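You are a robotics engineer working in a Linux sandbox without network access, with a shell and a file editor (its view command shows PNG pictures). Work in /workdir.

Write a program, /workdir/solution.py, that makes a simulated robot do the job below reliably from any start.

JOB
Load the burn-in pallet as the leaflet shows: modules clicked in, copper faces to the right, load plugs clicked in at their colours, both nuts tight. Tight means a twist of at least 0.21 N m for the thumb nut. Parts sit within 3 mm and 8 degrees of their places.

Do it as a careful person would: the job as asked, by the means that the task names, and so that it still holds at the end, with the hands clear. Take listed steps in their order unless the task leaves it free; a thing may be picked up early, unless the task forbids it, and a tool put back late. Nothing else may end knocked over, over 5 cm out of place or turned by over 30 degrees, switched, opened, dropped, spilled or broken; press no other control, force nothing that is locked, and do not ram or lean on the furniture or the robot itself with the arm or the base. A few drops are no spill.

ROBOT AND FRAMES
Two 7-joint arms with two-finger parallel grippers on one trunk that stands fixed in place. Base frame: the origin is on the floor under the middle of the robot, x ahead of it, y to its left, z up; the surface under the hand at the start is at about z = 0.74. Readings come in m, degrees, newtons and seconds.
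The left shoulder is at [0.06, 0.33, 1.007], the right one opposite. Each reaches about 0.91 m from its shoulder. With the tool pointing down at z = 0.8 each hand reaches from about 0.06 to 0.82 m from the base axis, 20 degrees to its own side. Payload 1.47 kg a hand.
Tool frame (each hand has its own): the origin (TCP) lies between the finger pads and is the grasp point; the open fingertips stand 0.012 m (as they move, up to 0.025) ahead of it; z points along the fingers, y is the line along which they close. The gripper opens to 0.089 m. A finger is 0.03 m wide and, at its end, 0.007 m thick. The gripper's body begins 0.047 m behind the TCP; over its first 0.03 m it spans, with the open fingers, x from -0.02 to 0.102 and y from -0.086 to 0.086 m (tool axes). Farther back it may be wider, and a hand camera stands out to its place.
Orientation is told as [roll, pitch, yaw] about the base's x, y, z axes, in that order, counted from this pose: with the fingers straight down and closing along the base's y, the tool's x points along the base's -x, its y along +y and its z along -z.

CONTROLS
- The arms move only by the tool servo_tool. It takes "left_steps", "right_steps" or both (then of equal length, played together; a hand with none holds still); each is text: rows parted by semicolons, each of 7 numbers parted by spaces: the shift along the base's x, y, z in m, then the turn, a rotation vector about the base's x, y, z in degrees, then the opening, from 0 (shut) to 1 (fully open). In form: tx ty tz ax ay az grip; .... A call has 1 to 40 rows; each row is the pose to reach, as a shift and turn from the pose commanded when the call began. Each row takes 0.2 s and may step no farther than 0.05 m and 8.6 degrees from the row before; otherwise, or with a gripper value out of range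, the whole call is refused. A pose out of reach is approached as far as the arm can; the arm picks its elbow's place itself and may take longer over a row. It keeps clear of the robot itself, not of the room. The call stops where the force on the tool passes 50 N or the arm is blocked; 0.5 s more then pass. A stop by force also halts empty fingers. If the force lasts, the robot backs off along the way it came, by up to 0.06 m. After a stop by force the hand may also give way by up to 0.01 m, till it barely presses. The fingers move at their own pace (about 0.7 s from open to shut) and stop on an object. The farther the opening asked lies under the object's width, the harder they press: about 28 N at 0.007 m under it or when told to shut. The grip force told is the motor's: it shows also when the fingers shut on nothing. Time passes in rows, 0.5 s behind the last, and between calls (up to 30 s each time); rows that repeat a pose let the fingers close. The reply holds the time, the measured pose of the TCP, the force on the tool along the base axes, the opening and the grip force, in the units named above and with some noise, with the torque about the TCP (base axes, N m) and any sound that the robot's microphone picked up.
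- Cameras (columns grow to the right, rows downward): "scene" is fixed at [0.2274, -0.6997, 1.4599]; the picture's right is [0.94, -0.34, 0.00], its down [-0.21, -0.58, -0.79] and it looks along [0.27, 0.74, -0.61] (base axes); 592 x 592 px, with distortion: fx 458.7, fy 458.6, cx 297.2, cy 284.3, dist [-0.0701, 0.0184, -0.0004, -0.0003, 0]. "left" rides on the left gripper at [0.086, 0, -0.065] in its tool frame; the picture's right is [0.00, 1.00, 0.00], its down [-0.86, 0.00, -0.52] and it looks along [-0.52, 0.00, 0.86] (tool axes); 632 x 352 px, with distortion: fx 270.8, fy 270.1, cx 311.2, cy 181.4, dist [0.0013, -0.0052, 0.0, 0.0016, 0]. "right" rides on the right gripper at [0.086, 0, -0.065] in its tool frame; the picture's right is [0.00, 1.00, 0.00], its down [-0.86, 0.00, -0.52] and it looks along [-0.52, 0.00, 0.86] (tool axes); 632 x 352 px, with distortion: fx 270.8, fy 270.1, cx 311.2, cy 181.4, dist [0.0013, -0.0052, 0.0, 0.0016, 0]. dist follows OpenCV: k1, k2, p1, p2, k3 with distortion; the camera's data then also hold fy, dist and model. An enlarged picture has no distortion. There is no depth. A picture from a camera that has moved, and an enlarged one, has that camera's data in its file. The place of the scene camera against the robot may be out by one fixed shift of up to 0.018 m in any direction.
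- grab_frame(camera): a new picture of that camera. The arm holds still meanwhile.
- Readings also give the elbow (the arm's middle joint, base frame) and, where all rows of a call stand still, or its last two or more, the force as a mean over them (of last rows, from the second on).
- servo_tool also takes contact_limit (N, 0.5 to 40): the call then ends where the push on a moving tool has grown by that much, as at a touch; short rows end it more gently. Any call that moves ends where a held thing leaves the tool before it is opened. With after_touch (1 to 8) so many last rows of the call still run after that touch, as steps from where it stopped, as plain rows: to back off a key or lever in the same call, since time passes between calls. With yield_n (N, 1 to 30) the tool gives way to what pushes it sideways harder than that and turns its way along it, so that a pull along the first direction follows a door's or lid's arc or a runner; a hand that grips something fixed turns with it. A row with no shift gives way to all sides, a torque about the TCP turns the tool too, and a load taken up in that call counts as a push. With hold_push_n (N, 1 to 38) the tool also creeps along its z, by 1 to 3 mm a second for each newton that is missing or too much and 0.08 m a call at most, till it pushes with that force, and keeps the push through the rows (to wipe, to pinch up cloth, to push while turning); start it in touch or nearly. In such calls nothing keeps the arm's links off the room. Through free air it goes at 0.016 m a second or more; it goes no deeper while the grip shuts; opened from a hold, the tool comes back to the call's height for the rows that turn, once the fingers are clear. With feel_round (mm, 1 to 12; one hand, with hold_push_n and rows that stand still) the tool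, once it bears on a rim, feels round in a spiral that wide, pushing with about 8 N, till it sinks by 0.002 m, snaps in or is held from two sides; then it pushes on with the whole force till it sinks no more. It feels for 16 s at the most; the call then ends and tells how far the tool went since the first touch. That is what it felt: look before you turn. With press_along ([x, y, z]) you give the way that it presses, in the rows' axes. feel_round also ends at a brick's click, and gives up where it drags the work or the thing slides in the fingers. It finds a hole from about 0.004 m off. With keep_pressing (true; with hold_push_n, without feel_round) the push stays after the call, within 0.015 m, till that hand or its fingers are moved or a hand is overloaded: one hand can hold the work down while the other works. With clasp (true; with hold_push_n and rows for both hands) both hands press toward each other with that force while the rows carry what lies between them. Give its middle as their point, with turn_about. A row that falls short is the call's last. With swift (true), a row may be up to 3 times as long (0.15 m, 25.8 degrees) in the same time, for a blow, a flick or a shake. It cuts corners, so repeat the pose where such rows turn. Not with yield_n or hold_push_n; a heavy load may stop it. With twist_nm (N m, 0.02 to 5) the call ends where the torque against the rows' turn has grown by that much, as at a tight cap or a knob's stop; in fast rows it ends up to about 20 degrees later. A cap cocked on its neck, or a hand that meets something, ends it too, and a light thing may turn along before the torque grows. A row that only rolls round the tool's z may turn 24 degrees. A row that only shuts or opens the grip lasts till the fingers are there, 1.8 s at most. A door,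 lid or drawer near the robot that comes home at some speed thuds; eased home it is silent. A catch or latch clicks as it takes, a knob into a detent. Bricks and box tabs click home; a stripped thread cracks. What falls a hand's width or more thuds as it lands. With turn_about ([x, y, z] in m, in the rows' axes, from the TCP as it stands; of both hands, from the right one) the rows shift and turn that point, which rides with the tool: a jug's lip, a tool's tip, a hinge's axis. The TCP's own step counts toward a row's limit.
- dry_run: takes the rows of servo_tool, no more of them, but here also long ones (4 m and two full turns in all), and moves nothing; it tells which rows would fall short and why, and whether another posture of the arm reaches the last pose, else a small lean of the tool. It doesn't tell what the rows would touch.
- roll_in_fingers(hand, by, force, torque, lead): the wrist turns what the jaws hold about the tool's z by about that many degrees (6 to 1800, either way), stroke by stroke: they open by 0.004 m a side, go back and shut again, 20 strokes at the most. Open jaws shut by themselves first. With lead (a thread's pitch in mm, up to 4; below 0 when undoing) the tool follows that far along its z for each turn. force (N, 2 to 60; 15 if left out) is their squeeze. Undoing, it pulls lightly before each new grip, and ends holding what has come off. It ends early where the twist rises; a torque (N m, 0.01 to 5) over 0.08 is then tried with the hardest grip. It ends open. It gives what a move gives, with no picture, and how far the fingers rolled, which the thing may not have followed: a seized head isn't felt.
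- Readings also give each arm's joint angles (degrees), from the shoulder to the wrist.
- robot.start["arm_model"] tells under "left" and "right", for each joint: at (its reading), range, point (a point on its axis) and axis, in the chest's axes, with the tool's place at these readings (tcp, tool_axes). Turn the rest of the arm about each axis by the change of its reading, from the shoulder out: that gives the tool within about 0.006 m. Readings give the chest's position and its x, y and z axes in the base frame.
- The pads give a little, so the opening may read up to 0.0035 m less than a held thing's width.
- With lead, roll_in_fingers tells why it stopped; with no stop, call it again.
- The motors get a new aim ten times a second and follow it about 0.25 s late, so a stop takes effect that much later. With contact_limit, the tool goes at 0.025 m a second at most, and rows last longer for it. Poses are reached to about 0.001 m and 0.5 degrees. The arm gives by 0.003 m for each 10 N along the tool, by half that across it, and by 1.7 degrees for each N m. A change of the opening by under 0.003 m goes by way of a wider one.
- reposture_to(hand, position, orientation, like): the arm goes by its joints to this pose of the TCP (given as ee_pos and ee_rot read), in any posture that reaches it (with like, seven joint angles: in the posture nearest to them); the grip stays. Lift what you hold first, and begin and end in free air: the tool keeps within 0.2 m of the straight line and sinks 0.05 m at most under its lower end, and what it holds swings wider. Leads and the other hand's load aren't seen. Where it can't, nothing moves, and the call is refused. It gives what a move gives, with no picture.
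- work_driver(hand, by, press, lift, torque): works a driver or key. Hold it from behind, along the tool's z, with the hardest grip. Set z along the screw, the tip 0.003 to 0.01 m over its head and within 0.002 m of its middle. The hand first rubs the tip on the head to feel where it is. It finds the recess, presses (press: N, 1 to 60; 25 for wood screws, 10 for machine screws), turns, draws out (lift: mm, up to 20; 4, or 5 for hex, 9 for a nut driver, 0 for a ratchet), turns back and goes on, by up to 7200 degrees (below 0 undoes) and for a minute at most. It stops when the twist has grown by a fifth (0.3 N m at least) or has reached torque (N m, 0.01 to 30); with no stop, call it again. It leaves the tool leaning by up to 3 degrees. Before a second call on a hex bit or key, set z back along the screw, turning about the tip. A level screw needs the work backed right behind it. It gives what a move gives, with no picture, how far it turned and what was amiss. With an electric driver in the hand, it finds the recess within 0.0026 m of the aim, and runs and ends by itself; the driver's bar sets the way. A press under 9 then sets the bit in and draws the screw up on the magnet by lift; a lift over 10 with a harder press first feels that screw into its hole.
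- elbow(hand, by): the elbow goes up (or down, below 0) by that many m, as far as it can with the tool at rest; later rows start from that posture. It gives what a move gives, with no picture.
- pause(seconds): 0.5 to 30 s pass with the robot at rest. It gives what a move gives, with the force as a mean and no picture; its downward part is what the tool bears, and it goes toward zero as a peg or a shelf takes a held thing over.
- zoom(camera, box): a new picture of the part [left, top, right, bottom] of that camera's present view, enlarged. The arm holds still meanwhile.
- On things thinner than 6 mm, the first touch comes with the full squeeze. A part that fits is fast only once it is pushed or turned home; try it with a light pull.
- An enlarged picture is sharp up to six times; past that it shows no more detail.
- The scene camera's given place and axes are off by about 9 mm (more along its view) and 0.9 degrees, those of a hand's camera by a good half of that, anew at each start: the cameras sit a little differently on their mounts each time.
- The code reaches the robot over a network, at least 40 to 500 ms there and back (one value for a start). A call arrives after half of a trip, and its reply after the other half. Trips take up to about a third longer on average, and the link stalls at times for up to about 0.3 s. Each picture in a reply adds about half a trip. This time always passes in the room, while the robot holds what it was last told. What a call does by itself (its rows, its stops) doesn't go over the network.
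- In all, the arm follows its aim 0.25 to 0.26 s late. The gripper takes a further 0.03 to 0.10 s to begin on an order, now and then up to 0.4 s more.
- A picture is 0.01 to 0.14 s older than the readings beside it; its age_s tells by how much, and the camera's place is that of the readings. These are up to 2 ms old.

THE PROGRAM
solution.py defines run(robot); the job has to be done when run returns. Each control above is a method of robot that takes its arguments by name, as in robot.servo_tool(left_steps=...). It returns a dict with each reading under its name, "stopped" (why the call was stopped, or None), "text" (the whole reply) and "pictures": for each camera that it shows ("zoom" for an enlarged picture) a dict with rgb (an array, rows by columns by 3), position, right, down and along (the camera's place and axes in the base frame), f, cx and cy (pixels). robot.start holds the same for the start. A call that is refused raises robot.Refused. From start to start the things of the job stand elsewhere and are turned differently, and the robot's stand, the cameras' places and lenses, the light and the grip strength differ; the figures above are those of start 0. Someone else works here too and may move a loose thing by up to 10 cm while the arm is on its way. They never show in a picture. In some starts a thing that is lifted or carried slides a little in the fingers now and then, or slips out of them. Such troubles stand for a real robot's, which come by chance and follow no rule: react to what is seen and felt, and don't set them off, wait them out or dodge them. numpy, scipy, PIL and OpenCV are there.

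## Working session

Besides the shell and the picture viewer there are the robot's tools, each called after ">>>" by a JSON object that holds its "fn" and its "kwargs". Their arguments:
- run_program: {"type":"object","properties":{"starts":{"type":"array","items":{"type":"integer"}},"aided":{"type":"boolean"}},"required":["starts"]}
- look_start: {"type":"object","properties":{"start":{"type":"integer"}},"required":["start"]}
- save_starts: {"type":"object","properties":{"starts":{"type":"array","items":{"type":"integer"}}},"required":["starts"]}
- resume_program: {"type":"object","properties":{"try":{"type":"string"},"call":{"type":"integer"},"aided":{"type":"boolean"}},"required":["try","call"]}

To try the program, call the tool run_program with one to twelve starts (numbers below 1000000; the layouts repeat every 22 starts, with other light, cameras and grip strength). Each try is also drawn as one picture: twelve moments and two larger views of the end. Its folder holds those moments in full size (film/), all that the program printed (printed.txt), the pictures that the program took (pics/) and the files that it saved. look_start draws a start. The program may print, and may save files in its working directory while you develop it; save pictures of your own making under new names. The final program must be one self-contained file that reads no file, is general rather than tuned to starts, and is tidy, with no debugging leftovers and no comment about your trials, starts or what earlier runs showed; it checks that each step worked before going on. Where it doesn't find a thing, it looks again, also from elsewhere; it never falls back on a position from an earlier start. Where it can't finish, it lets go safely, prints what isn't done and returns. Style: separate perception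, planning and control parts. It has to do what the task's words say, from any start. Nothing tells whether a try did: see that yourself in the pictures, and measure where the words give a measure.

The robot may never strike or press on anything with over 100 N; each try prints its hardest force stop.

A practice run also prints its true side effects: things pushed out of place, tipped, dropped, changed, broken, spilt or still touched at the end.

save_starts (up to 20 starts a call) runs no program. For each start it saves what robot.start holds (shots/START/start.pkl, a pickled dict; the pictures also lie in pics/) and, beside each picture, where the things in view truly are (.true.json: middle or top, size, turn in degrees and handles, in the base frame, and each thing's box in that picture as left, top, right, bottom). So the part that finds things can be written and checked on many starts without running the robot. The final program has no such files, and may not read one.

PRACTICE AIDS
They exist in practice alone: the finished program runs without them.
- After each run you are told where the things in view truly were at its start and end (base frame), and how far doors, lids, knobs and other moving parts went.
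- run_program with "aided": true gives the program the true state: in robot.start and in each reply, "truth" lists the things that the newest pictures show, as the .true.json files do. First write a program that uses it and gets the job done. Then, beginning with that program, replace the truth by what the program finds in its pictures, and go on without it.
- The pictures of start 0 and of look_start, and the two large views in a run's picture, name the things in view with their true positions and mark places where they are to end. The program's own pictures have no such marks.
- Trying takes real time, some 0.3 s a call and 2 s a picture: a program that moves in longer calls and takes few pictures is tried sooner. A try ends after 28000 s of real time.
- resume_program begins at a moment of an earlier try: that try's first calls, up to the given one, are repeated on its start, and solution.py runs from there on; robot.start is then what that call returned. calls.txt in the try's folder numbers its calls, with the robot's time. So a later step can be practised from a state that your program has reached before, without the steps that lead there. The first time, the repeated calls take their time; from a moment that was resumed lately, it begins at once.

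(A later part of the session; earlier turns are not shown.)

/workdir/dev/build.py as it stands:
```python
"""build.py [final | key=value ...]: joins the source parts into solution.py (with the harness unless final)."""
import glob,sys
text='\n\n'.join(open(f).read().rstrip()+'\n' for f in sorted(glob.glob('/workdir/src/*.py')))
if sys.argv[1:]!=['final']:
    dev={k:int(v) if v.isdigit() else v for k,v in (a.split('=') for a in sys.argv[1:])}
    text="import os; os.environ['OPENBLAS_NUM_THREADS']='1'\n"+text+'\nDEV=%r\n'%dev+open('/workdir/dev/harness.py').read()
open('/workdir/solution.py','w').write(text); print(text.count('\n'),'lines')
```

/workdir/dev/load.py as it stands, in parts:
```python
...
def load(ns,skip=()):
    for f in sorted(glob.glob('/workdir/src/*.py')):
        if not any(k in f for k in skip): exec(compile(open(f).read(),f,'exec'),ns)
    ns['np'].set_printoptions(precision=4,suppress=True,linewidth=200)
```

>>> {"fn": "run_program", "kwargs": {"starts": [16,17,18,19,0,6], "aided": true}}

```text
start 16: the program ran to its end; ended at 1658 s after 545 calls; force stops 0; side effects: none; picture: runs/020_start16/film.png
truly, at the start (base frame, m): burn-in pallet middle [0.502, 0.102, 0.793], turned 148.0 degrees; locking bar middle [0.745, 0.068, 0.746], turned -89.0 degrees; heat sink middle [0.502, -0.144, 0.767], turned -161.0 degrees; heat sink middle [0.408, -0.298, 0.767], turned 94.0 degrees; heat sink middle [0.683, -0.377, 0.767], turned -141.0 degrees; heat sink middle [0.757, -0.152, 0.767], turned -176.0 degrees; heat sink middle [0.608, -0.127, 0.767], turned -157.0 degrees; long sleeve middle [0.36, 0.388, 0.773], turned 173.0 degrees; long sleeve middle [0.547, 0.482, 0.773], turned 90.0 degrees; power module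 middle [0.572, 0.301, 0.761], turned -100.0 degrees; power module middle [0.541, 0.373, 0.761], turned -86.0 degrees; power module middle [0.657, 0.423, 0.761], turned 78.0 degrees; power module middle [0.767, 0.346, 0.761], turned -162.0 degrees; power module middle [0.679, 0.373, 0.761], turned -89.0 degrees; white load plug middle [0.636, -0.191, 0.748], turned 123.0 degrees; yellow load plug middle [0.555, -0.222, 0.748], turned -32.0 degrees
truly, at the end (base frame, m): burn-in pallet middle [0.502, 0.101, 0.793], turned 148.0 degrees; locking bar middle [0.489, 0.081, 0.826], turned -32.0 degrees; heat sink middle [0.444, 0.107, 0.793], turned 148.0 degrees; heat sink middle [0.489, 0.079, 0.793], turned -31.0 degrees; heat sink middle [0.401, 0.134, 0.793], turned 148.0 degrees; heat sink middle [0.578, 0.026, 0.793], turned -32.0 degrees; heat sink middle [0.533, 0.053, 0.793], turned 148.0 degrees; long sleeve middle [0.361, 0.16, 0.787], turned 141.0 degrees; long sleeve middle [0.616, 0.001, 0.787], turned 58.0 degrees; power module middle [0.577, 0.025, 0.779], turned 148.0 degrees; power module middle [0.401, 0.135, 0.779], turned 148.0 degrees; power module middle [0.445, 0.107, 0.779], turned 148.0 degrees; power module middle [0.533, 0.052, 0.779], turned 148.0 degrees; power module middle [0.489, 0.08, 0.779], turned 148.0 degrees; white load plug middle [0.621, 0.096, 0.777], turned -32.0 degrees; yellow load plug middle [0.577, 0.123, 0.777], turned 148.0 degrees
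Trouble: the heat sink is not where it was.
Trouble: the heat sink is not in its seat.
Trouble: the heat sink slipped out of the fingers.
Trouble: the heat sink is not in its seat.
Trouble: the white load plug slipped out of the fingers.
The pallet is loaded.

start 17: the program ran to its end; ended at 1242 s after 429 calls; force stops 0; side effects: none; picture: runs/020_start17/film.png
truly, at the start (base frame, m): burn-in pallet middle [0.591, 0.1, 0.793], turned -89.0 degrees; locking bar middle [0.74, 0.094, 0.746], turned -81.0 degrees; heat sink middle [0.421, -0.066, 0.767], turned -8.0 degrees; heat sink middle [0.519, -0.376, 0.767], turned -170.0 degrees; heat sink middle [0.536, -0.218, 0.767], turned 2.0 degrees; heat sink middle [0.451, -0.225, 0.767], turned 44.0 degrees; heat sink middle [0.408, 0.159, 0.767], turned -93.0 degrees; long sleeve middle [0.838, 0.361, 0.773], turned -77.0 degrees; long sleeve middle [0.333, 0.16, 0.773], turned -152.0 degrees; power module middle [0.522, 0.337, 0.761], turned -107.0 degrees; power module middle [0.567, 0.422, 0.761], turned -102.0 degrees; power module middle [0.44, 0.435, 0.761], turned 115.0 degrees; power module middle [0.637, 0.306, 0.761], turned -92.0 degrees; power module middle [0.635, 0.356, 0.761], turned 92.0 degrees; white load plug middle [0.628, -0.119, 0.748], turned -129.0 degrees; yellow load plug middle [0.623, -0.267, 0.748], turned -95.0 degrees
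truly, at the end (base frame, m): burn-in pallet middle [0.59, 0.1, 0.793], turned -89.0 degrees; locking bar middle [0.616, 0.101, 0.826], turned -89.0 degrees; heat sink middle [0.615, 0.205, 0.793], turned -89.0 degrees; heat sink middle [0.618, -0.003, 0.793], turned -89.0 degrees; heat sink middle [0.617, 0.049, 0.793], turned 91.0 degrees; heat sink middle [0.615, 0.101, 0.793], turned 91.0 degrees; heat sink middle [0.615, 0.153, 0.793], turned -89.0 degrees; long sleeve middle [0.613, 0.251, 0.787], turned -135.0 degrees; long sleeve middle [0.618, -0.049, 0.787], turned -121.0 degrees; power module middle [0.616, 0.048, 0.779], turned -89.0 degrees; power module middle [0.617, -0.004, 0.779], turned -89.0 degrees; power module middle [0.614, 0.205, 0.779], turned -89.0 degrees; power module middle [0.615, 0.1, 0.779], turned -89.0 degrees; power module middle [0.615, 0.153, 0.779], turned -89.0 degrees; white load plug middle [0.531, 0.204, 0.777], turned 91.0 degrees; yellow load plug middle [0.532, 0.152, 0.777], turned 91.0 degrees
The pallet is loaded.

start 18: the program ran to its end; ended at 1430 s after 478 calls; force stops 0; side effects: none; picture: runs/020_start18/film.png
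truly, at the start (base frame, m): burn-in pallet middle [0.565, 0.142, 0.793], turned -92.0 degrees; locking bar middle [0.73, 0.184, 0.746], turned -99.0 degrees; heat sink middle [0.435, -0.294, 0.767], turned 127.0 degrees; heat sink middle [0.427, 0.13, 0.767], turned -162.0 degrees; heat sink middle [0.486, -0.208, 0.767], turned -73.0 degrees; heat sink middle [0.468, -0.107, 0.767], turned -119.0 degrees; heat sink middle [0.679, -0.287, 0.767], turned 165.0 degrees; long sleeve middle [0.365, 0.277, 0.773], turned 170.0 degrees; long sleeve middle [0.739, 0.544, 0.773], turned -11.0 degrees; power module middle [0.511, 0.451, 0.761], turned 10.0 degrees; power module middle [0.314, 0.348, 0.761], turned -39.0 degrees; power module middle [0.495, 0.606, 0.761], turned 53.0 degrees; power module middle [0.59, 0.375, 0.761], turned -91.0 degrees; power module middle [0.607, 0.458, 0.761], turned -115.0 degrees; white load plug middle [0.648, -0.15, 0.748], turned -77.0 degrees; yellow load plug middle [0.698, -0.153, 0.768], turned 0.0 degrees
truly, at the end (base frame, m): burn-in pallet middle [0.565, 0.142, 0.793], turned -92.0 degrees; locking bar middle [0.59, 0.141, 0.826], turned -93.0 degrees; heat sink middle [0.586, 0.037, 0.793], turned -93.0 degrees; heat sink middle [0.592, 0.192, 0.793], turned 88.0 degrees; heat sink middle [0.588, 0.14, 0.793], turned -92.0 degrees; heat sink middle [0.594, 0.244, 0.793], turned -92.0 degrees; heat sink middle [0.588, 0.088, 0.793], turned -92.0 degrees; long sleeve middle [0.584, -0.01, 0.787], turned 167.0 degrees; long sleeve middle [0.596, 0.29, 0.787], turned -93.0 degrees; power module middle [0.59, 0.14, 0.779], turned -92.0 degrees; power module middle [0.594, 0.244, 0.779], turned -92.0 degrees; power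 module middle [0.592, 0.192, 0.779], turned -92.0 degrees; power module middle [0.585, 0.036, 0.779], turned -92.0 degrees; power module middle [0.588, 0.088, 0.779], turned -92.0 degrees; white load plug middle [0.511, 0.248, 0.777], turned -93.0 degrees; yellow load plug middle [0.509, 0.196, 0.777], turned 88.0 degrees
Trouble: the heat sink is not in its seat.
Trouble: the white load plug slipped out of the fingers.
Trouble: the sleeve slipped out of the fingers.
The pallet is loaded.

start 19: the program ran to its end; ended at 1617 s after 471 calls; force stops 0; side effects: none; picture: runs/020_start19/film.png
truly, at the start (base frame, m): burn-in pallet middle [0.518, -0.012, 0.793], turned -91.0 degrees; locking bar middle [0.793, -0.016, 0.746], turned -82.0 degrees; heat sink middle [0.627, -0.493, 0.767], turned -160.0 degrees; heat sink middle [0.385, -0.354, 0.767], turned -54.0 degrees; heat sink middle [0.836, -0.317, 0.767], turned -152.0 degrees; heat sink middle [0.725, -0.478, 0.767], turned 53.0 degrees; heat sink middle [0.533, -0.236, 0.767], turned -63.0 degrees; long sleeve middle [0.746, 0.431, 0.773], turned -141.0 degrees; long sleeve middle [0.642, 0.119, 0.773], turned -41.0 degrees; power module middle [0.601, 0.245, 0.761], turned -67.0 degrees; power module middle [0.516, 0.298, 0.761], turned -178.0 degrees; power module middle [0.579, 0.4, 0.761], turned 98.0 degrees; power module middle [0.72, 0.196, 0.761], turned -62.0 degrees; power module middle [0.746, 0.315, 0.761], turned 28.0 degrees; white load plug middle [0.655, -0.195, 0.748], turned 79.0 degrees; yellow load plug middle [0.748, -0.353, 0.768], turned 0.0 degrees
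truly, at the end (base frame, m): burn-in pallet middle [0.517, -0.012, 0.793], turned -91.0 degrees; locking bar middle [0.542, -0.012, 0.826], turned -91.0 degrees; heat sink middle [0.541, -0.065, 0.793], turned -91.0 degrees; heat sink middle [0.543, 0.039, 0.793], turned 88.0 degrees; heat sink middle [0.539, -0.116, 0.793], turned -91.0 degrees; heat sink middle [0.542, -0.013, 0.793], turned 88.0 degrees; heat sink middle [0.545, 0.091, 0.793], turned 88.0 degrees; long sleeve middle [0.538, -0.163, 0.787], turned 111.0 degrees; long sleeve middle [0.546, 0.138, 0.787], turned -72.0 degrees; power module middle [0.54, -0.065, 0.779], turned -91.0 degrees; power module middle [0.542, -0.013, 0.779], turned -91.0 degrees; power module middle [0.539, -0.117, 0.779], turned -91.0 degrees; power module middle [0.543, 0.039, 0.779], turned -91.0 degrees; power module middle [0.544, 0.091, 0.779], turned -91.0 degrees; white load plug middle [0.461, 0.094, 0.777], turned 89.0 degrees; yellow load plug middle [0.46, 0.042, 0.777], turned 89.0 degrees
The pallet is loaded.

start 0: the program ran to its end; ended at 1482 s after 494 calls; force stops 0; side effects: none; picture: runs/020_start0/film.png
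truly, at the start (base frame, m): burn-in pallet middle [0.604, 0.122, 0.793], turned -91.0 degrees; locking bar middle [0.723, 0.13, 0.746], turned -90.0 degrees; heat sink middle [0.424, 0.116, 0.767], turned -30.0 degrees; heat sink middle [0.424, 0.03, 0.767], turned -160.0 degrees; heat sink middle [0.317, -0.151, 0.767], turned 35.0 degrees; heat sink middle [0.789, -0.317, 0.767], turned 173.0 degrees; heat sink middle [0.776, -0.17, 0.767], turned -174.0 degrees; long sleeve middle [0.604, 0.51, 0.773], turned -125.0 degrees; long sleeve middle [0.767, 0.259, 0.773], turned 113.0 degrees; power module middle [0.368, 0.27, 0.761], turned 160.0 degrees; power module middle [0.489, 0.388, 0.761], turned 87.0 degrees; power module middle [0.466, 0.542, 0.761], turned -68.0 degrees; power module middle [0.65, 0.357, 0.761], turned -95.0 degrees; power module middle [0.657, 0.455, 0.761], turned -101.0 degrees; white load plug middle [0.566, -0.109, 0.748], turned -125.0 degrees; yellow load plug middle [0.563, -0.308, 0.748], turned 82.0 degrees
truly, at the end (base frame, m): burn-in pallet middle [0.604, 0.122, 0.793], turned -91.0 degrees; locking bar middle [0.629, 0.122, 0.826], turned 89.0 degrees; heat sink middle [0.63, 0.173, 0.793], turned -91.0 degrees; heat sink middle [0.631, 0.225, 0.793], turned 89.0 degrees; heat sink middle [0.628, 0.122, 0.793], turned 89.0 degrees; heat sink middle [0.628, 0.069, 0.793], turned -91.0 degrees; heat sink middle [0.627, 0.018, 0.793], turned -91.0 degrees; long sleeve middle [0.626, -0.029, 0.787], turned 114.0 degrees; long sleeve middle [0.631, 0.271, 0.787], turned 21.0 degrees; power module middle [0.63, 0.174, 0.779], turned -90.0 degrees; power module middle [0.631, 0.226, 0.779], turned -91.0 degrees; power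 module middle [0.629, 0.122, 0.779], turned -91.0 degrees; power module middle [0.627, 0.017, 0.779], turned -91.0 degrees; power module middle [0.628, 0.07, 0.779], turned -91.0 degrees; white load plug middle [0.548, 0.227, 0.777], turned 90.0 degrees; yellow load plug middle [0.547, 0.175, 0.777], turned 89.0 degrees
The pallet is loaded.

start 6: the program ran to its end; ended at 1638 s after 537 calls; force stops 0; side effects: none; picture: runs/020_start6/film.png
truly, at the start (base frame, m): burn-in pallet middle [0.583, -0.02, 0.793], turned -90.0 degrees; locking bar middle [0.734, 0.003, 0.746], turned -92.0 degrees; heat sink middle [0.406, 0.018, 0.767], turned 20.0 degrees; heat sink middle [0.363, -0.324, 0.767], turned -74.0 degrees; heat sink middle [0.34, -0.088, 0.767], turned -153.0 degrees; heat sink middle [0.442, -0.135, 0.767], turned -15.0 degrees; heat sink middle [0.785, -0.343, 0.767], turned -144.0 degrees; long sleeve middle [0.633, 0.439, 0.773], turned -142.0 degrees; long sleeve middle [0.446, 0.343, 0.773], turned 0.0 degrees; power module middle [0.439, 0.174, 0.761], turned 138.0 degrees; power module middle [0.569, 0.294, 0.761], turned -165.0 degrees; power module middle [0.354, 0.249, 0.761], turned -167.0 degrees; power module middle [0.553, 0.198, 0.761], turned -83.0 degrees; power module middle [0.682, 0.251, 0.761], turned -61.0 degrees; white load plug middle [0.705, -0.283, 0.768], turned -2.0 degrees; yellow load plug middle [0.478, -0.395, 0.748], turned -177.0 degrees
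truly, at the end (base frame, m): burn-in pallet middle [0.582, -0.019, 0.793], turned -90.0 degrees; locking bar middle [0.607, -0.02, 0.826], turned -90.0 degrees; heat sink middle [0.607, 0.032, 0.793], turned -90.0 degrees; heat sink middle [0.607, -0.071, 0.793], turned 90.0 degrees; heat sink middle [0.607, -0.02, 0.793], turned 90.0 degrees; heat sink middle [0.606, 0.085, 0.793], turned -89.0 degrees; heat sink middle [0.608, -0.122, 0.793], turned -89.0 degrees; long sleeve middle [0.605, 0.131, 0.787], turned 176.0 degrees; long sleeve middle [0.607, -0.169, 0.787], turned 1.0 degrees; power module middle [0.607, 0.033, 0.779], turned -90.0 degrees; power module middle [0.607, -0.02, 0.779], turned -90.0 degrees; power module middle [0.607, -0.071, 0.779], turned -89.0 degrees; power module middle [0.607, -0.123, 0.779], turned -90.0 degrees; power module middle [0.606, 0.085, 0.779], turned -90.0 degrees; white load plug middle [0.523, 0.084, 0.777], turned 91.0 degrees; yellow load plug middle [0.524, 0.032, 0.777], turned 90.0 degrees
Trouble: the power module slipped out of the fingers.
Trouble: the power module slipped out of the fingers.
Trouble: the power module slipped out of the fingers.
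Trouble: the yellow load plug is not where it was.
The pallet is loaded.
```

```bash
cd /workdir; grep -h "== END" runs/020_start*/log.txt; grep -c "pop\|leant\|crack\|CRASH" runs/020_start*/log.txt; grep -ho "out of reach.*(row [0-9]*: [a-z ']*" runs/020_start*/log.txt | sed 's/.*: //' | sort | uniq -c; python3 - <<'E'
import pickle,glob,collections
c=collections.Counter()
for d in sorted(glob.glob('/workdir/runs/019_start*')+glob.glob('/workdir/runs/020_start*')):
    f=open(d+'/replies.pkl','rb')
    while True:
        try: n,name,kw,r=pickle.load(f)
        except EOFError: break
        if r.get('heard'): c[(name,str(r['heard'])[:60])]+=1
for k,v in c.most_common(): print(v,k)
E
```

```text
== END t 1482 real 1890 cpu 142
== END t 1658 real 2156 cpu 181
== END t 1242 real 1589 cpu 77
== END t 1430 real 1927 cpu 154
== END t 1617 real 2183 cpu 82
== END t 1638 real 2112 cpu 189
runs/020_start0/log.txt:0
runs/020_start16/log.txt:0
runs/020_start17/log.txt:0
runs/020_start18/log.txt:0
runs/020_start19/log.txt:0
runs/020_start6/log.txt:0
      2 the arm is stretched
120 ('servo_tool', 'snap')
12 ('servo_tool', 'thud')
```

View /workdir/runs/020_start16/film.png

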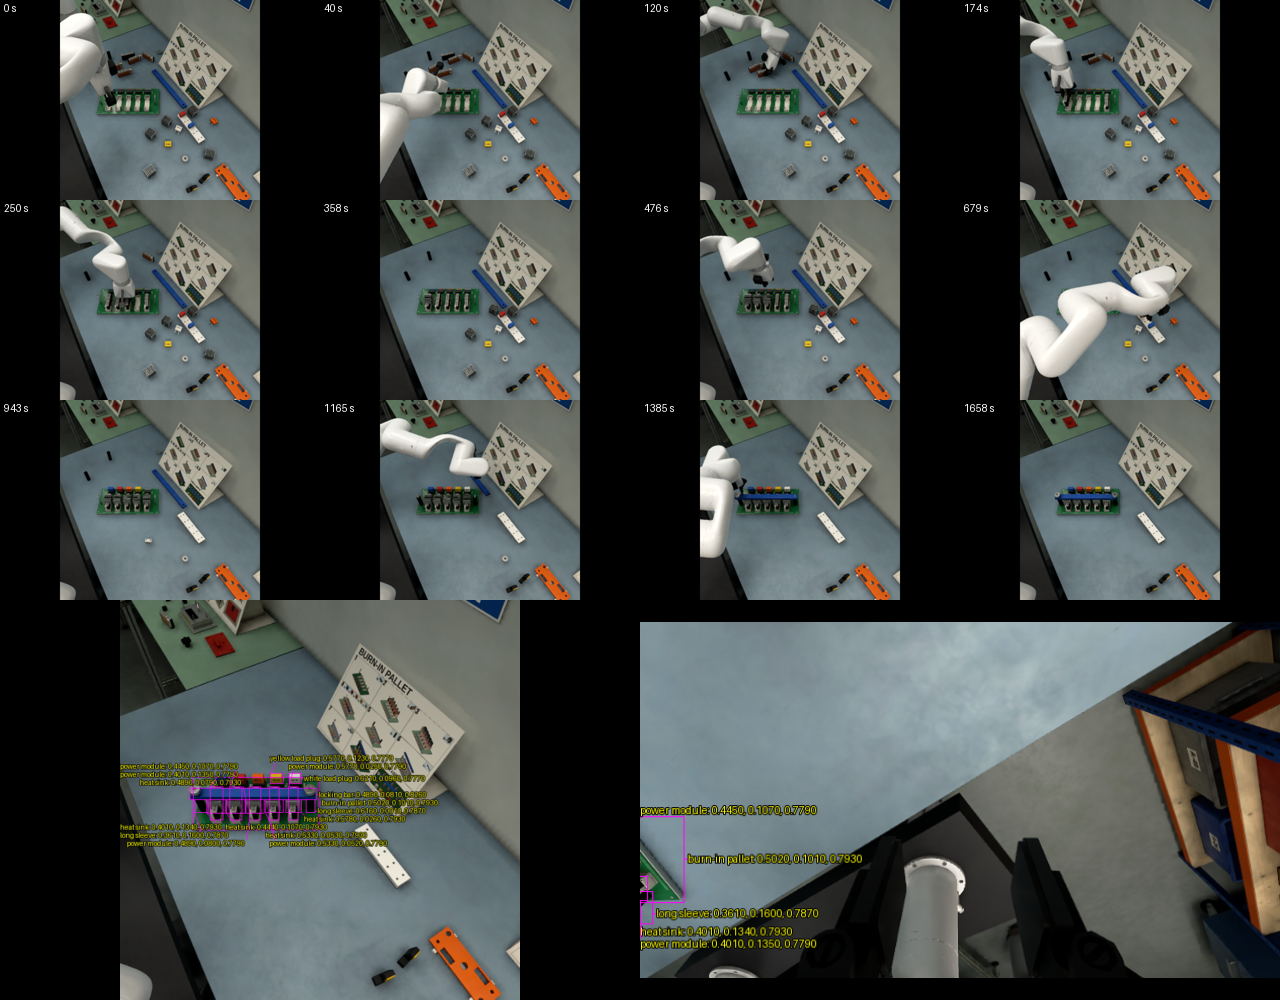

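```bash
cd /workdir; python3 dev/build.py cap=4200 odd=35; cp -r src old/src_021
```

```text
3044 lines
```

>>> {"fn": "run_program", "kwargs": {"starts": [1,2,3,5,7,12], "aided": true}}

```text
start 1: the program ran to its end; ended at 2180 s after 697 calls; force stops 0; side effects: none; picture: runs/021_start1/film.png
truly, at the start (base frame, m): burn-in pallet middle [0.465, -0.021, 0.793], turned 157.0 degrees; locking bar middle [0.744, -0.017, 0.746], turned -87.0 degrees; heat sink middle [0.359, -0.241, 0.767], turned 156.0 degrees; heat sink middle [0.79, -0.268, 0.767], turned 145.0 degrees; heat sink middle [0.772, -0.387, 0.767], turned -148.0 degrees; heat sink middle [0.541, -0.304, 0.767], turned 142.0 degrees; heat sink middle [0.459, -0.503, 0.767], turned -80.0 degrees; long sleeve middle [0.67, 0.374, 0.773], turned 164.0 degrees; long sleeve middle [0.728, 0.434, 0.773], turned 104.0 degrees; power module middle [0.594, 0.177, 0.761], turned 104.0 degrees; power module middle [0.48, 0.179, 0.761], turned -85.0 degrees; power module middle [0.54, 0.286, 0.761], turned 95.0 degrees; power module middle [0.668, 0.213, 0.761], turned 4.0 degrees; power module middle [0.732, 0.326, 0.761], turned 13.0 degrees; white load plug middle [0.676, -0.259, 0.768], turned 7.0 degrees; yellow load plug middle [0.686, -0.334, 0.768], turned 7.0 degrees
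truly, at the end (base frame, m): burn-in pallet middle [0.464, -0.022, 0.793], turned 157.0 degrees; locking bar middle [0.454, -0.044, 0.826], turned -23.0 degrees; heat sink middle [0.359, -0.006, 0.793], turned 157.0 degrees; heat sink middle [0.454, -0.046, 0.793], turned -23.0 degrees; heat sink middle [0.551, -0.085, 0.793], turned -23.0 degrees; heat sink middle [0.407, -0.025, 0.793], turned 157.0 degrees; heat sink middle [0.502, -0.065, 0.793], turned -22.0 degrees; long sleeve middle [0.592, -0.102, 0.787], turned -108.0 degrees; long sleeve middle [0.316, 0.013, 0.787], turned 66.0 degrees; power module middle [0.455, -0.045, 0.779], turned 157.0 degrees; power module middle [0.359, -0.005, 0.779], turned 157.0 degrees; power module middle [0.551, -0.085, 0.779], turned 157.0 degrees; power module middle [0.407, -0.025, 0.779], turned 157.0 degrees; power module middle [0.503, -0.065, 0.779], turned 157.0 degrees; white load plug middle [0.582, -0.008, 0.777], turned 157.0 degrees; yellow load plug middle [0.534, 0.012, 0.777], turned -23.0 degrees
Trouble: practice pose.
Trouble: practice pose.
Trouble: the heat sink is not where it was.
Trouble: practice pose.
Trouble: practice pose.
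Trouble: practice pose.
Trouble: practice pose.
Trouble: practice pose.
The pallet is loaded.

start 2: the program ran to its end; ended at 3103 s after 933 calls; force stops 0; side effects: none; picture: runs/021_start2/film.png
truly, at the start (base frame, m): burn-in pallet middle [0.589, -0.024, 0.793], turned -89.0 degrees; locking bar middle [0.758, -0.012, 0.746], turned -92.0 degrees; heat sink middle [0.429, -0.109, 0.767], turned 176.0 degrees; heat sink middle [0.52, -0.276, 0.767], turned 24.0 degrees; heat sink middle [0.669, -0.492, 0.767], turned -4.0 degrees; heat sink middle [0.613, -0.253, 0.767], turned 174.0 degrees; heat sink middle [0.871, -0.326, 0.767], turned 126.0 degrees; long sleeve middle [0.566, 0.228, 0.773], turned -12.0 degrees; long sleeve middle [0.313, 0.211, 0.773], turned 75.0 degrees; power module middle [0.43, 0.107, 0.761], turned 82.0 degrees; power module middle [0.408, 0.163, 0.761], turned -107.0 degrees; power module middle [0.518, 0.313, 0.761], turned -155.0 degrees; power module middle [0.729, 0.212, 0.761], turned 91.0 degrees; power module middle [0.653, 0.303, 0.761], turned -65.0 degrees; white load plug middle [0.834, -0.249, 0.748], turned -137.0 degrees; yellow load plug middle [0.78, -0.357, 0.748], turned 85.0 degrees
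truly, at the end (base frame, m): burn-in pallet middle [0.587, -0.024, 0.793], turned -90.0 degrees; locking bar middle [0.612, -0.024, 0.826], turned -90.0 degrees; heat sink middle [0.611, 0.08, 0.793], turned 90.0 degrees; heat sink middle [0.612, 0.028, 0.793], turned 90.0 degrees; heat sink middle [0.612, -0.024, 0.793], turned 90.0 degrees; heat sink middle [0.613, -0.075, 0.793], turned -90.0 degrees; heat sink middle [0.613, -0.128, 0.793], turned -90.0 degrees; long sleeve middle [0.611, 0.127, 0.787], turned -55.0 degrees; long sleeve middle [0.612, -0.174, 0.787], turned 61.0 degrees; power module middle [0.612, 0.029, 0.779], turned -90.0 degrees; power module middle [0.612, -0.076, 0.779], turned -90.0 degrees; power module middle [0.612, -0.024, 0.779], turned -90.0 degrees; power module middle [0.612, 0.08, 0.779], turned -90.0 degrees; power module middle [0.613, -0.128, 0.779], turned -90.0 degrees; white load plug middle [0.529, 0.08, 0.777], turned 90.0 degrees; yellow load plug middle [0.529, 0.028, 0.777], turned 90.0 degrees
Trouble: practice pose.
Trouble: the white load plug is not where it was.
Trouble: practice pose.
Trouble: the thumb nut is not where it was.
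Trouble: the thumb nut is not where it was.
Trouble: the thumb nut cannot be reached.
Trouble: the thumb nut cannot be reached.
Trouble: the thumb nut cannot be reached.
Trouble: the thumb nut cannot be reached.
Trouble: the thumb nut cannot be reached.
Trouble: the thumb nut cannot be reached.
Trouble: the thumb nut cannot be reached.
Trouble: the thumb nut cannot be reached.
Trouble: the thumb nut cannot be reached.
Trouble: the thumb nut cannot be reached.
Trouble: the thumb nut cannot be reached.
Trouble: the thumb nut cannot be reached.
Trouble: the thumb nut cannot be reached.
Trouble: the thumb nut cannot be reached.
Stopped: a thumb nut cannot be brought to its seat.
Not done: 1 x thumb nut, tightening the nuts.

start 3: the program ran to its end; ended at 3197 s after 980 calls; force stops 0; side effects: none; picture: runs/021_start3/film.png
truly, at the start (base frame, m): burn-in pallet middle [0.6, 0.125, 0.793], turned -93.0 degrees; locking bar middle [0.755, 0.124, 0.746], turned -88.0 degrees; heat sink middle [0.532, -0.185, 0.767], turned -100.0 degrees; heat sink middle [0.417, 0.184, 0.767], turned -89.0 degrees; heat sink middle [0.365, -0.146, 0.767], turned -64.0 degrees; heat sink middle [0.689, -0.352, 0.767], turned 158.0 degrees; heat sink middle [0.34, -0.037, 0.767], turned -130.0 degrees; long sleeve middle [0.611, 0.551, 0.773], turned -43.0 degrees; long sleeve middle [0.346, 0.431, 0.773], turned -61.0 degrees; power module middle [0.365, 0.318, 0.761], turned 69.0 degrees; power module middle [0.551, 0.358, 0.761], turned -73.0 degrees; power module middle [0.427, 0.4, 0.761], turned 98.0 degrees; power module middle [0.669, 0.374, 0.761], turned -92.0 degrees; power module middle [0.664, 0.423, 0.761], turned 88.0 degrees; white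 load plug middle [0.505, -0.09, 0.748], turned -160.0 degrees; yellow load plug middle [0.617, -0.174, 0.748], turned -110.0 degrees
truly, at the end (base frame, m): burn-in pallet middle [0.599, 0.125, 0.793], turned -93.0 degrees; locking bar middle [0.625, 0.124, 0.826], turned -93.0 degrees; heat sink middle [0.624, 0.124, 0.793], turned -93.0 degrees; heat sink middle [0.619, 0.02, 0.793], turned -92.0 degrees; heat sink middle [0.629, 0.228, 0.793], turned -93.0 degrees; heat sink middle [0.622, 0.072, 0.793], turned 87.0 degrees; heat sink middle [0.627, 0.175, 0.793], turned -93.0 degrees; long sleeve middle [0.617, -0.026, 0.787], turned -151.0 degrees; long sleeve middle [0.632, 0.273, 0.787], turned -112.0 degrees; power module middle [0.627, 0.176, 0.779], turned -92.0 degrees; power module middle [0.622, 0.072, 0.779], turned -93.0 degrees; power module middle [0.629, 0.228, 0.779], turned -93.0 degrees; power module middle [0.619, 0.02, 0.779], turned -93.0 degrees; power module middle [0.624, 0.124, 0.779], turned -93.0 degrees; white load plug middle [0.546, 0.232, 0.777], turned 87.0 degrees; yellow load plug middle [0.544, 0.18, 0.777], turned 87.0 degrees
Trouble: practice pose.
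Trouble: practice pose.
Trouble: practice pose.
Trouble: practice pose.
Trouble: the thumb nut cannot be reached.
Trouble: the thumb nut cannot be reached.
Trouble: the thumb nut cannot be reached.
Trouble: the thumb nut cannot be reached.
Trouble: the fingers missed the thumb nut.
Trouble: the thumb nut cannot be reached.
Trouble: the thumb nut cannot be reached.
Trouble: the thumb nut cannot be reached.
Trouble: the fingers missed the thumb nut.
Trouble: the thumb nut is not where it was.
Trouble: the thumb nut cannot be reached.
Trouble: the thumb nut cannot be reached.
Trouble: the thumb nut cannot be reached.
Stopped: a thumb nut cannot be brought to its seat.
Not done: 1 x thumb nut, tightening the nuts.

start 5: the program ran to its end; ended at 1547 s after 507 calls; force stops 0; side effects: none; picture: runs/021_start5/film.png
truly, at the start (base frame, m): burn-in pallet middle [0.596, -0.015, 0.793], turned -91.0 degrees; locking bar middle [0.739, -0.015, 0.746], turned -83.0 degrees; heat sink middle [0.452, -0.161, 0.767], turned -9.0 degrees; heat sink middle [0.48, -0.382, 0.767], turned 168.0 degrees; heat sink middle [0.665, -0.452, 0.767], turned -90.0 degrees; heat sink middle [0.768, -0.321, 0.767], turned 160.0 degrees; heat sink middle [0.384, -0.252, 0.767], turned 100.0 degrees; long sleeve middle [0.428, 0.261, 0.773], turned -133.0 degrees; long sleeve middle [0.775, 0.288, 0.773], turned -116.0 degrees; power module middle [0.441, 0.143, 0.761], turned -118.0 degrees; power module middle [0.553, 0.282, 0.761], turned -114.0 degrees; power module middle [0.528, 0.368, 0.761], turned -53.0 degrees; power module middle [0.649, 0.225, 0.761], turned -93.0 degrees; power module middle [0.738, 0.349, 0.761], turned 103.0 degrees; white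 load plug middle [0.547, -0.235, 0.748], turned -2.0 degrees; yellow load plug middle [0.656, -0.351, 0.748], turned -177.0 degrees
truly, at the end (base frame, m): burn-in pallet middle [0.596, -0.015, 0.793], turned -91.0 degrees; locking bar middle [0.621, -0.014, 0.826], turned -91.0 degrees; heat sink middle [0.623, 0.089, 0.793], turned -92.0 degrees; heat sink middle [0.619, -0.067, 0.793], turned -91.0 degrees; heat sink middle [0.621, -0.015, 0.793], turned 89.0 degrees; heat sink middle [0.618, -0.119, 0.793], turned -91.0 degrees; heat sink middle [0.622, 0.037, 0.793], turned 89.0 degrees; long sleeve middle [0.618, -0.166, 0.787], turned -90.0 degrees; long sleeve middle [0.624, 0.135, 0.787], turned 152.0 degrees; power module middle [0.62, -0.067, 0.779], turned -91.0 degrees; power module middle [0.621, -0.016, 0.779], turned -91.0 degrees; power module middle [0.622, 0.037, 0.779], turned -91.0 degrees; power module middle [0.618, -0.119, 0.779], turned -92.0 degrees; power module middle [0.623, 0.088, 0.779], turned -92.0 degrees; white load plug middle [0.54, 0.091, 0.777], turned 89.0 degrees; yellow load plug middle [0.539, 0.039, 0.777], turned 89.0 degrees
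Trouble: practice pose.
Trouble: the yellow load plug is not where it was.
Trouble: practice pose.
The pallet is loaded.

start 7: the program ran to its end; ended at 2069 s after 615 calls; force stops 0; side effects: none; picture: runs/021_start7/film.png
truly, at the start (base frame, m): burn-in pallet middle [0.515, 0.016, 0.793], turned 6.0 degrees; locking bar middle [0.753, -0.028, 0.746], turned -86.0 degrees; heat sink middle [0.424, -0.296, 0.767], turned -119.0 degrees; heat sink middle [0.672, -0.133, 0.767], turned 172.0 degrees; heat sink middle [0.911, -0.285, 0.767], turned -161.0 degrees; heat sink middle [0.594, -0.428, 0.767], turned 154.0 degrees; heat sink middle [0.501, -0.268, 0.767], turned -75.0 degrees; long sleeve middle [0.623, 0.385, 0.773], turned 168.0 degrees; long sleeve middle [0.769, 0.237, 0.773], turned -50.0 degrees; power module middle [0.519, 0.22, 0.761], turned -55.0 degrees; power module middle [0.435, 0.189, 0.761], turned -13.0 degrees; power module middle [0.386, 0.413, 0.761], turned -1.0 degrees; power module middle [0.579, 0.153, 0.761], turned 94.0 degrees; power module middle [0.63, 0.271, 0.761], turned 38.0 degrees; white load plug middle [0.527, -0.157, 0.748], turned -138.0 degrees; yellow load plug middle [0.707, -0.362, 0.768], turned 0.0 degrees
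truly, at the end (base frame, m): burn-in pallet middle [0.515, 0.016, 0.793], turned 6.0 degrees; locking bar middle [0.511, 0.04, 0.826], turned -174.0 degrees; heat sink middle [0.512, 0.041, 0.793], turned 5.0 degrees; heat sink middle [0.409, 0.031, 0.793], turned -174.0 degrees; heat sink middle [0.564, 0.045, 0.793], turned -174.0 degrees; heat sink middle [0.46, 0.036, 0.793], turned -174.0 degrees; heat sink middle [0.616, 0.051, 0.793], turned 6.0 degrees; long sleeve middle [0.363, 0.026, 0.787], turned 143.0 degrees; long sleeve middle [0.662, 0.054, 0.787], turned -40.0 degrees; power module middle [0.616, 0.05, 0.779], turned 5.0 degrees; power module middle [0.409, 0.03, 0.779], turned 6.0 degrees; power module middle [0.513, 0.04, 0.779], turned 5.0 degrees; power module middle [0.461, 0.035, 0.779], turned 6.0 degrees; power module middle [0.565, 0.046, 0.779], turned 6.0 degrees; white load plug middle [0.417, -0.052, 0.777], turned 6.0 degrees; yellow load plug middle [0.469, -0.047, 0.777], turned 6.0 degrees
Trouble: practice pose.
Trouble: practice pose.
Trouble: the blue load plug met something on its way down.
Trouble: practice pose.
Trouble: practice pose.
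Trouble: the fingers missed the thumb nut.
The pallet is loaded.

start 12: the program ran to its end; ended at 1517 s after 543 calls; force stops 0; side effects: none; picture: runs/021_start12/film.png
truly, at the start (base frame, m): burn-in pallet middle [0.583, 0.08, 0.793], turned -90.0 degrees; locking bar middle [0.739, 0.092, 0.746], turned -96.0 degrees; heat sink middle [0.342, -0.175, 0.767], turned -82.0 degrees; heat sink middle [0.37, 0.003, 0.767], turned 62.0 degrees; heat sink middle [0.445, -0.254, 0.767], turned 46.0 degrees; heat sink middle [0.551, -0.157, 0.767], turned 49.0 degrees; heat sink middle [0.619, -0.215, 0.767], turned 93.0 degrees; long sleeve middle [0.492, 0.398, 0.773], turned -64.0 degrees; long sleeve middle [0.639, 0.388, 0.773], turned 115.0 degrees; power module middle [0.435, 0.253, 0.761], turned -90.0 degrees; power module middle [0.421, 0.43, 0.761], turned 26.0 degrees; power module middle [0.58, 0.458, 0.761], turned 17.0 degrees; power module middle [0.686, 0.301, 0.761], turned -89.0 degrees; power module middle [0.712, 0.344, 0.761], turned -86.0 degrees; white load plug middle [0.698, -0.177, 0.768], turned 0.0 degrees; yellow load plug middle [0.698, -0.253, 0.768], turned 0.0 degrees
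truly, at the end (base frame, m): burn-in pallet middle [0.582, 0.08, 0.793], turned -90.0 degrees; locking bar middle [0.608, 0.08, 0.826], turned -90.0 degrees; heat sink middle [0.608, 0.185, 0.793], turned -90.0 degrees; heat sink middle [0.608, 0.132, 0.793], turned 90.0 degrees; heat sink middle [0.607, -0.024, 0.793], turned 90.0 degrees; heat sink middle [0.607, 0.08, 0.793], turned 89.0 degrees; heat sink middle [0.608, 0.027, 0.793], turned 90.0 degrees; long sleeve middle [0.608, 0.231, 0.787], turned -123.0 degrees; long sleeve middle [0.607, -0.07, 0.787], turned 39.0 degrees; power module middle [0.607, -0.024, 0.779], turned -90.0 degrees; power module middle [0.608, 0.184, 0.779], turned -90.0 degrees; power module middle [0.607, 0.028, 0.779], turned -90.0 degrees; power module middle [0.608, 0.132, 0.779], turned -90.0 degrees; power module middle [0.607, 0.08, 0.779], turned -90.0 degrees; white load plug middle [0.525, 0.184, 0.777], turned 90.0 degrees; yellow load plug middle [0.525, 0.132, 0.777], turned 90.0 degrees
Trouble: practice pose.
Trouble: practice pose.
Trouble: practice pose.
Trouble: practice pose.
The pallet is loaded.
```

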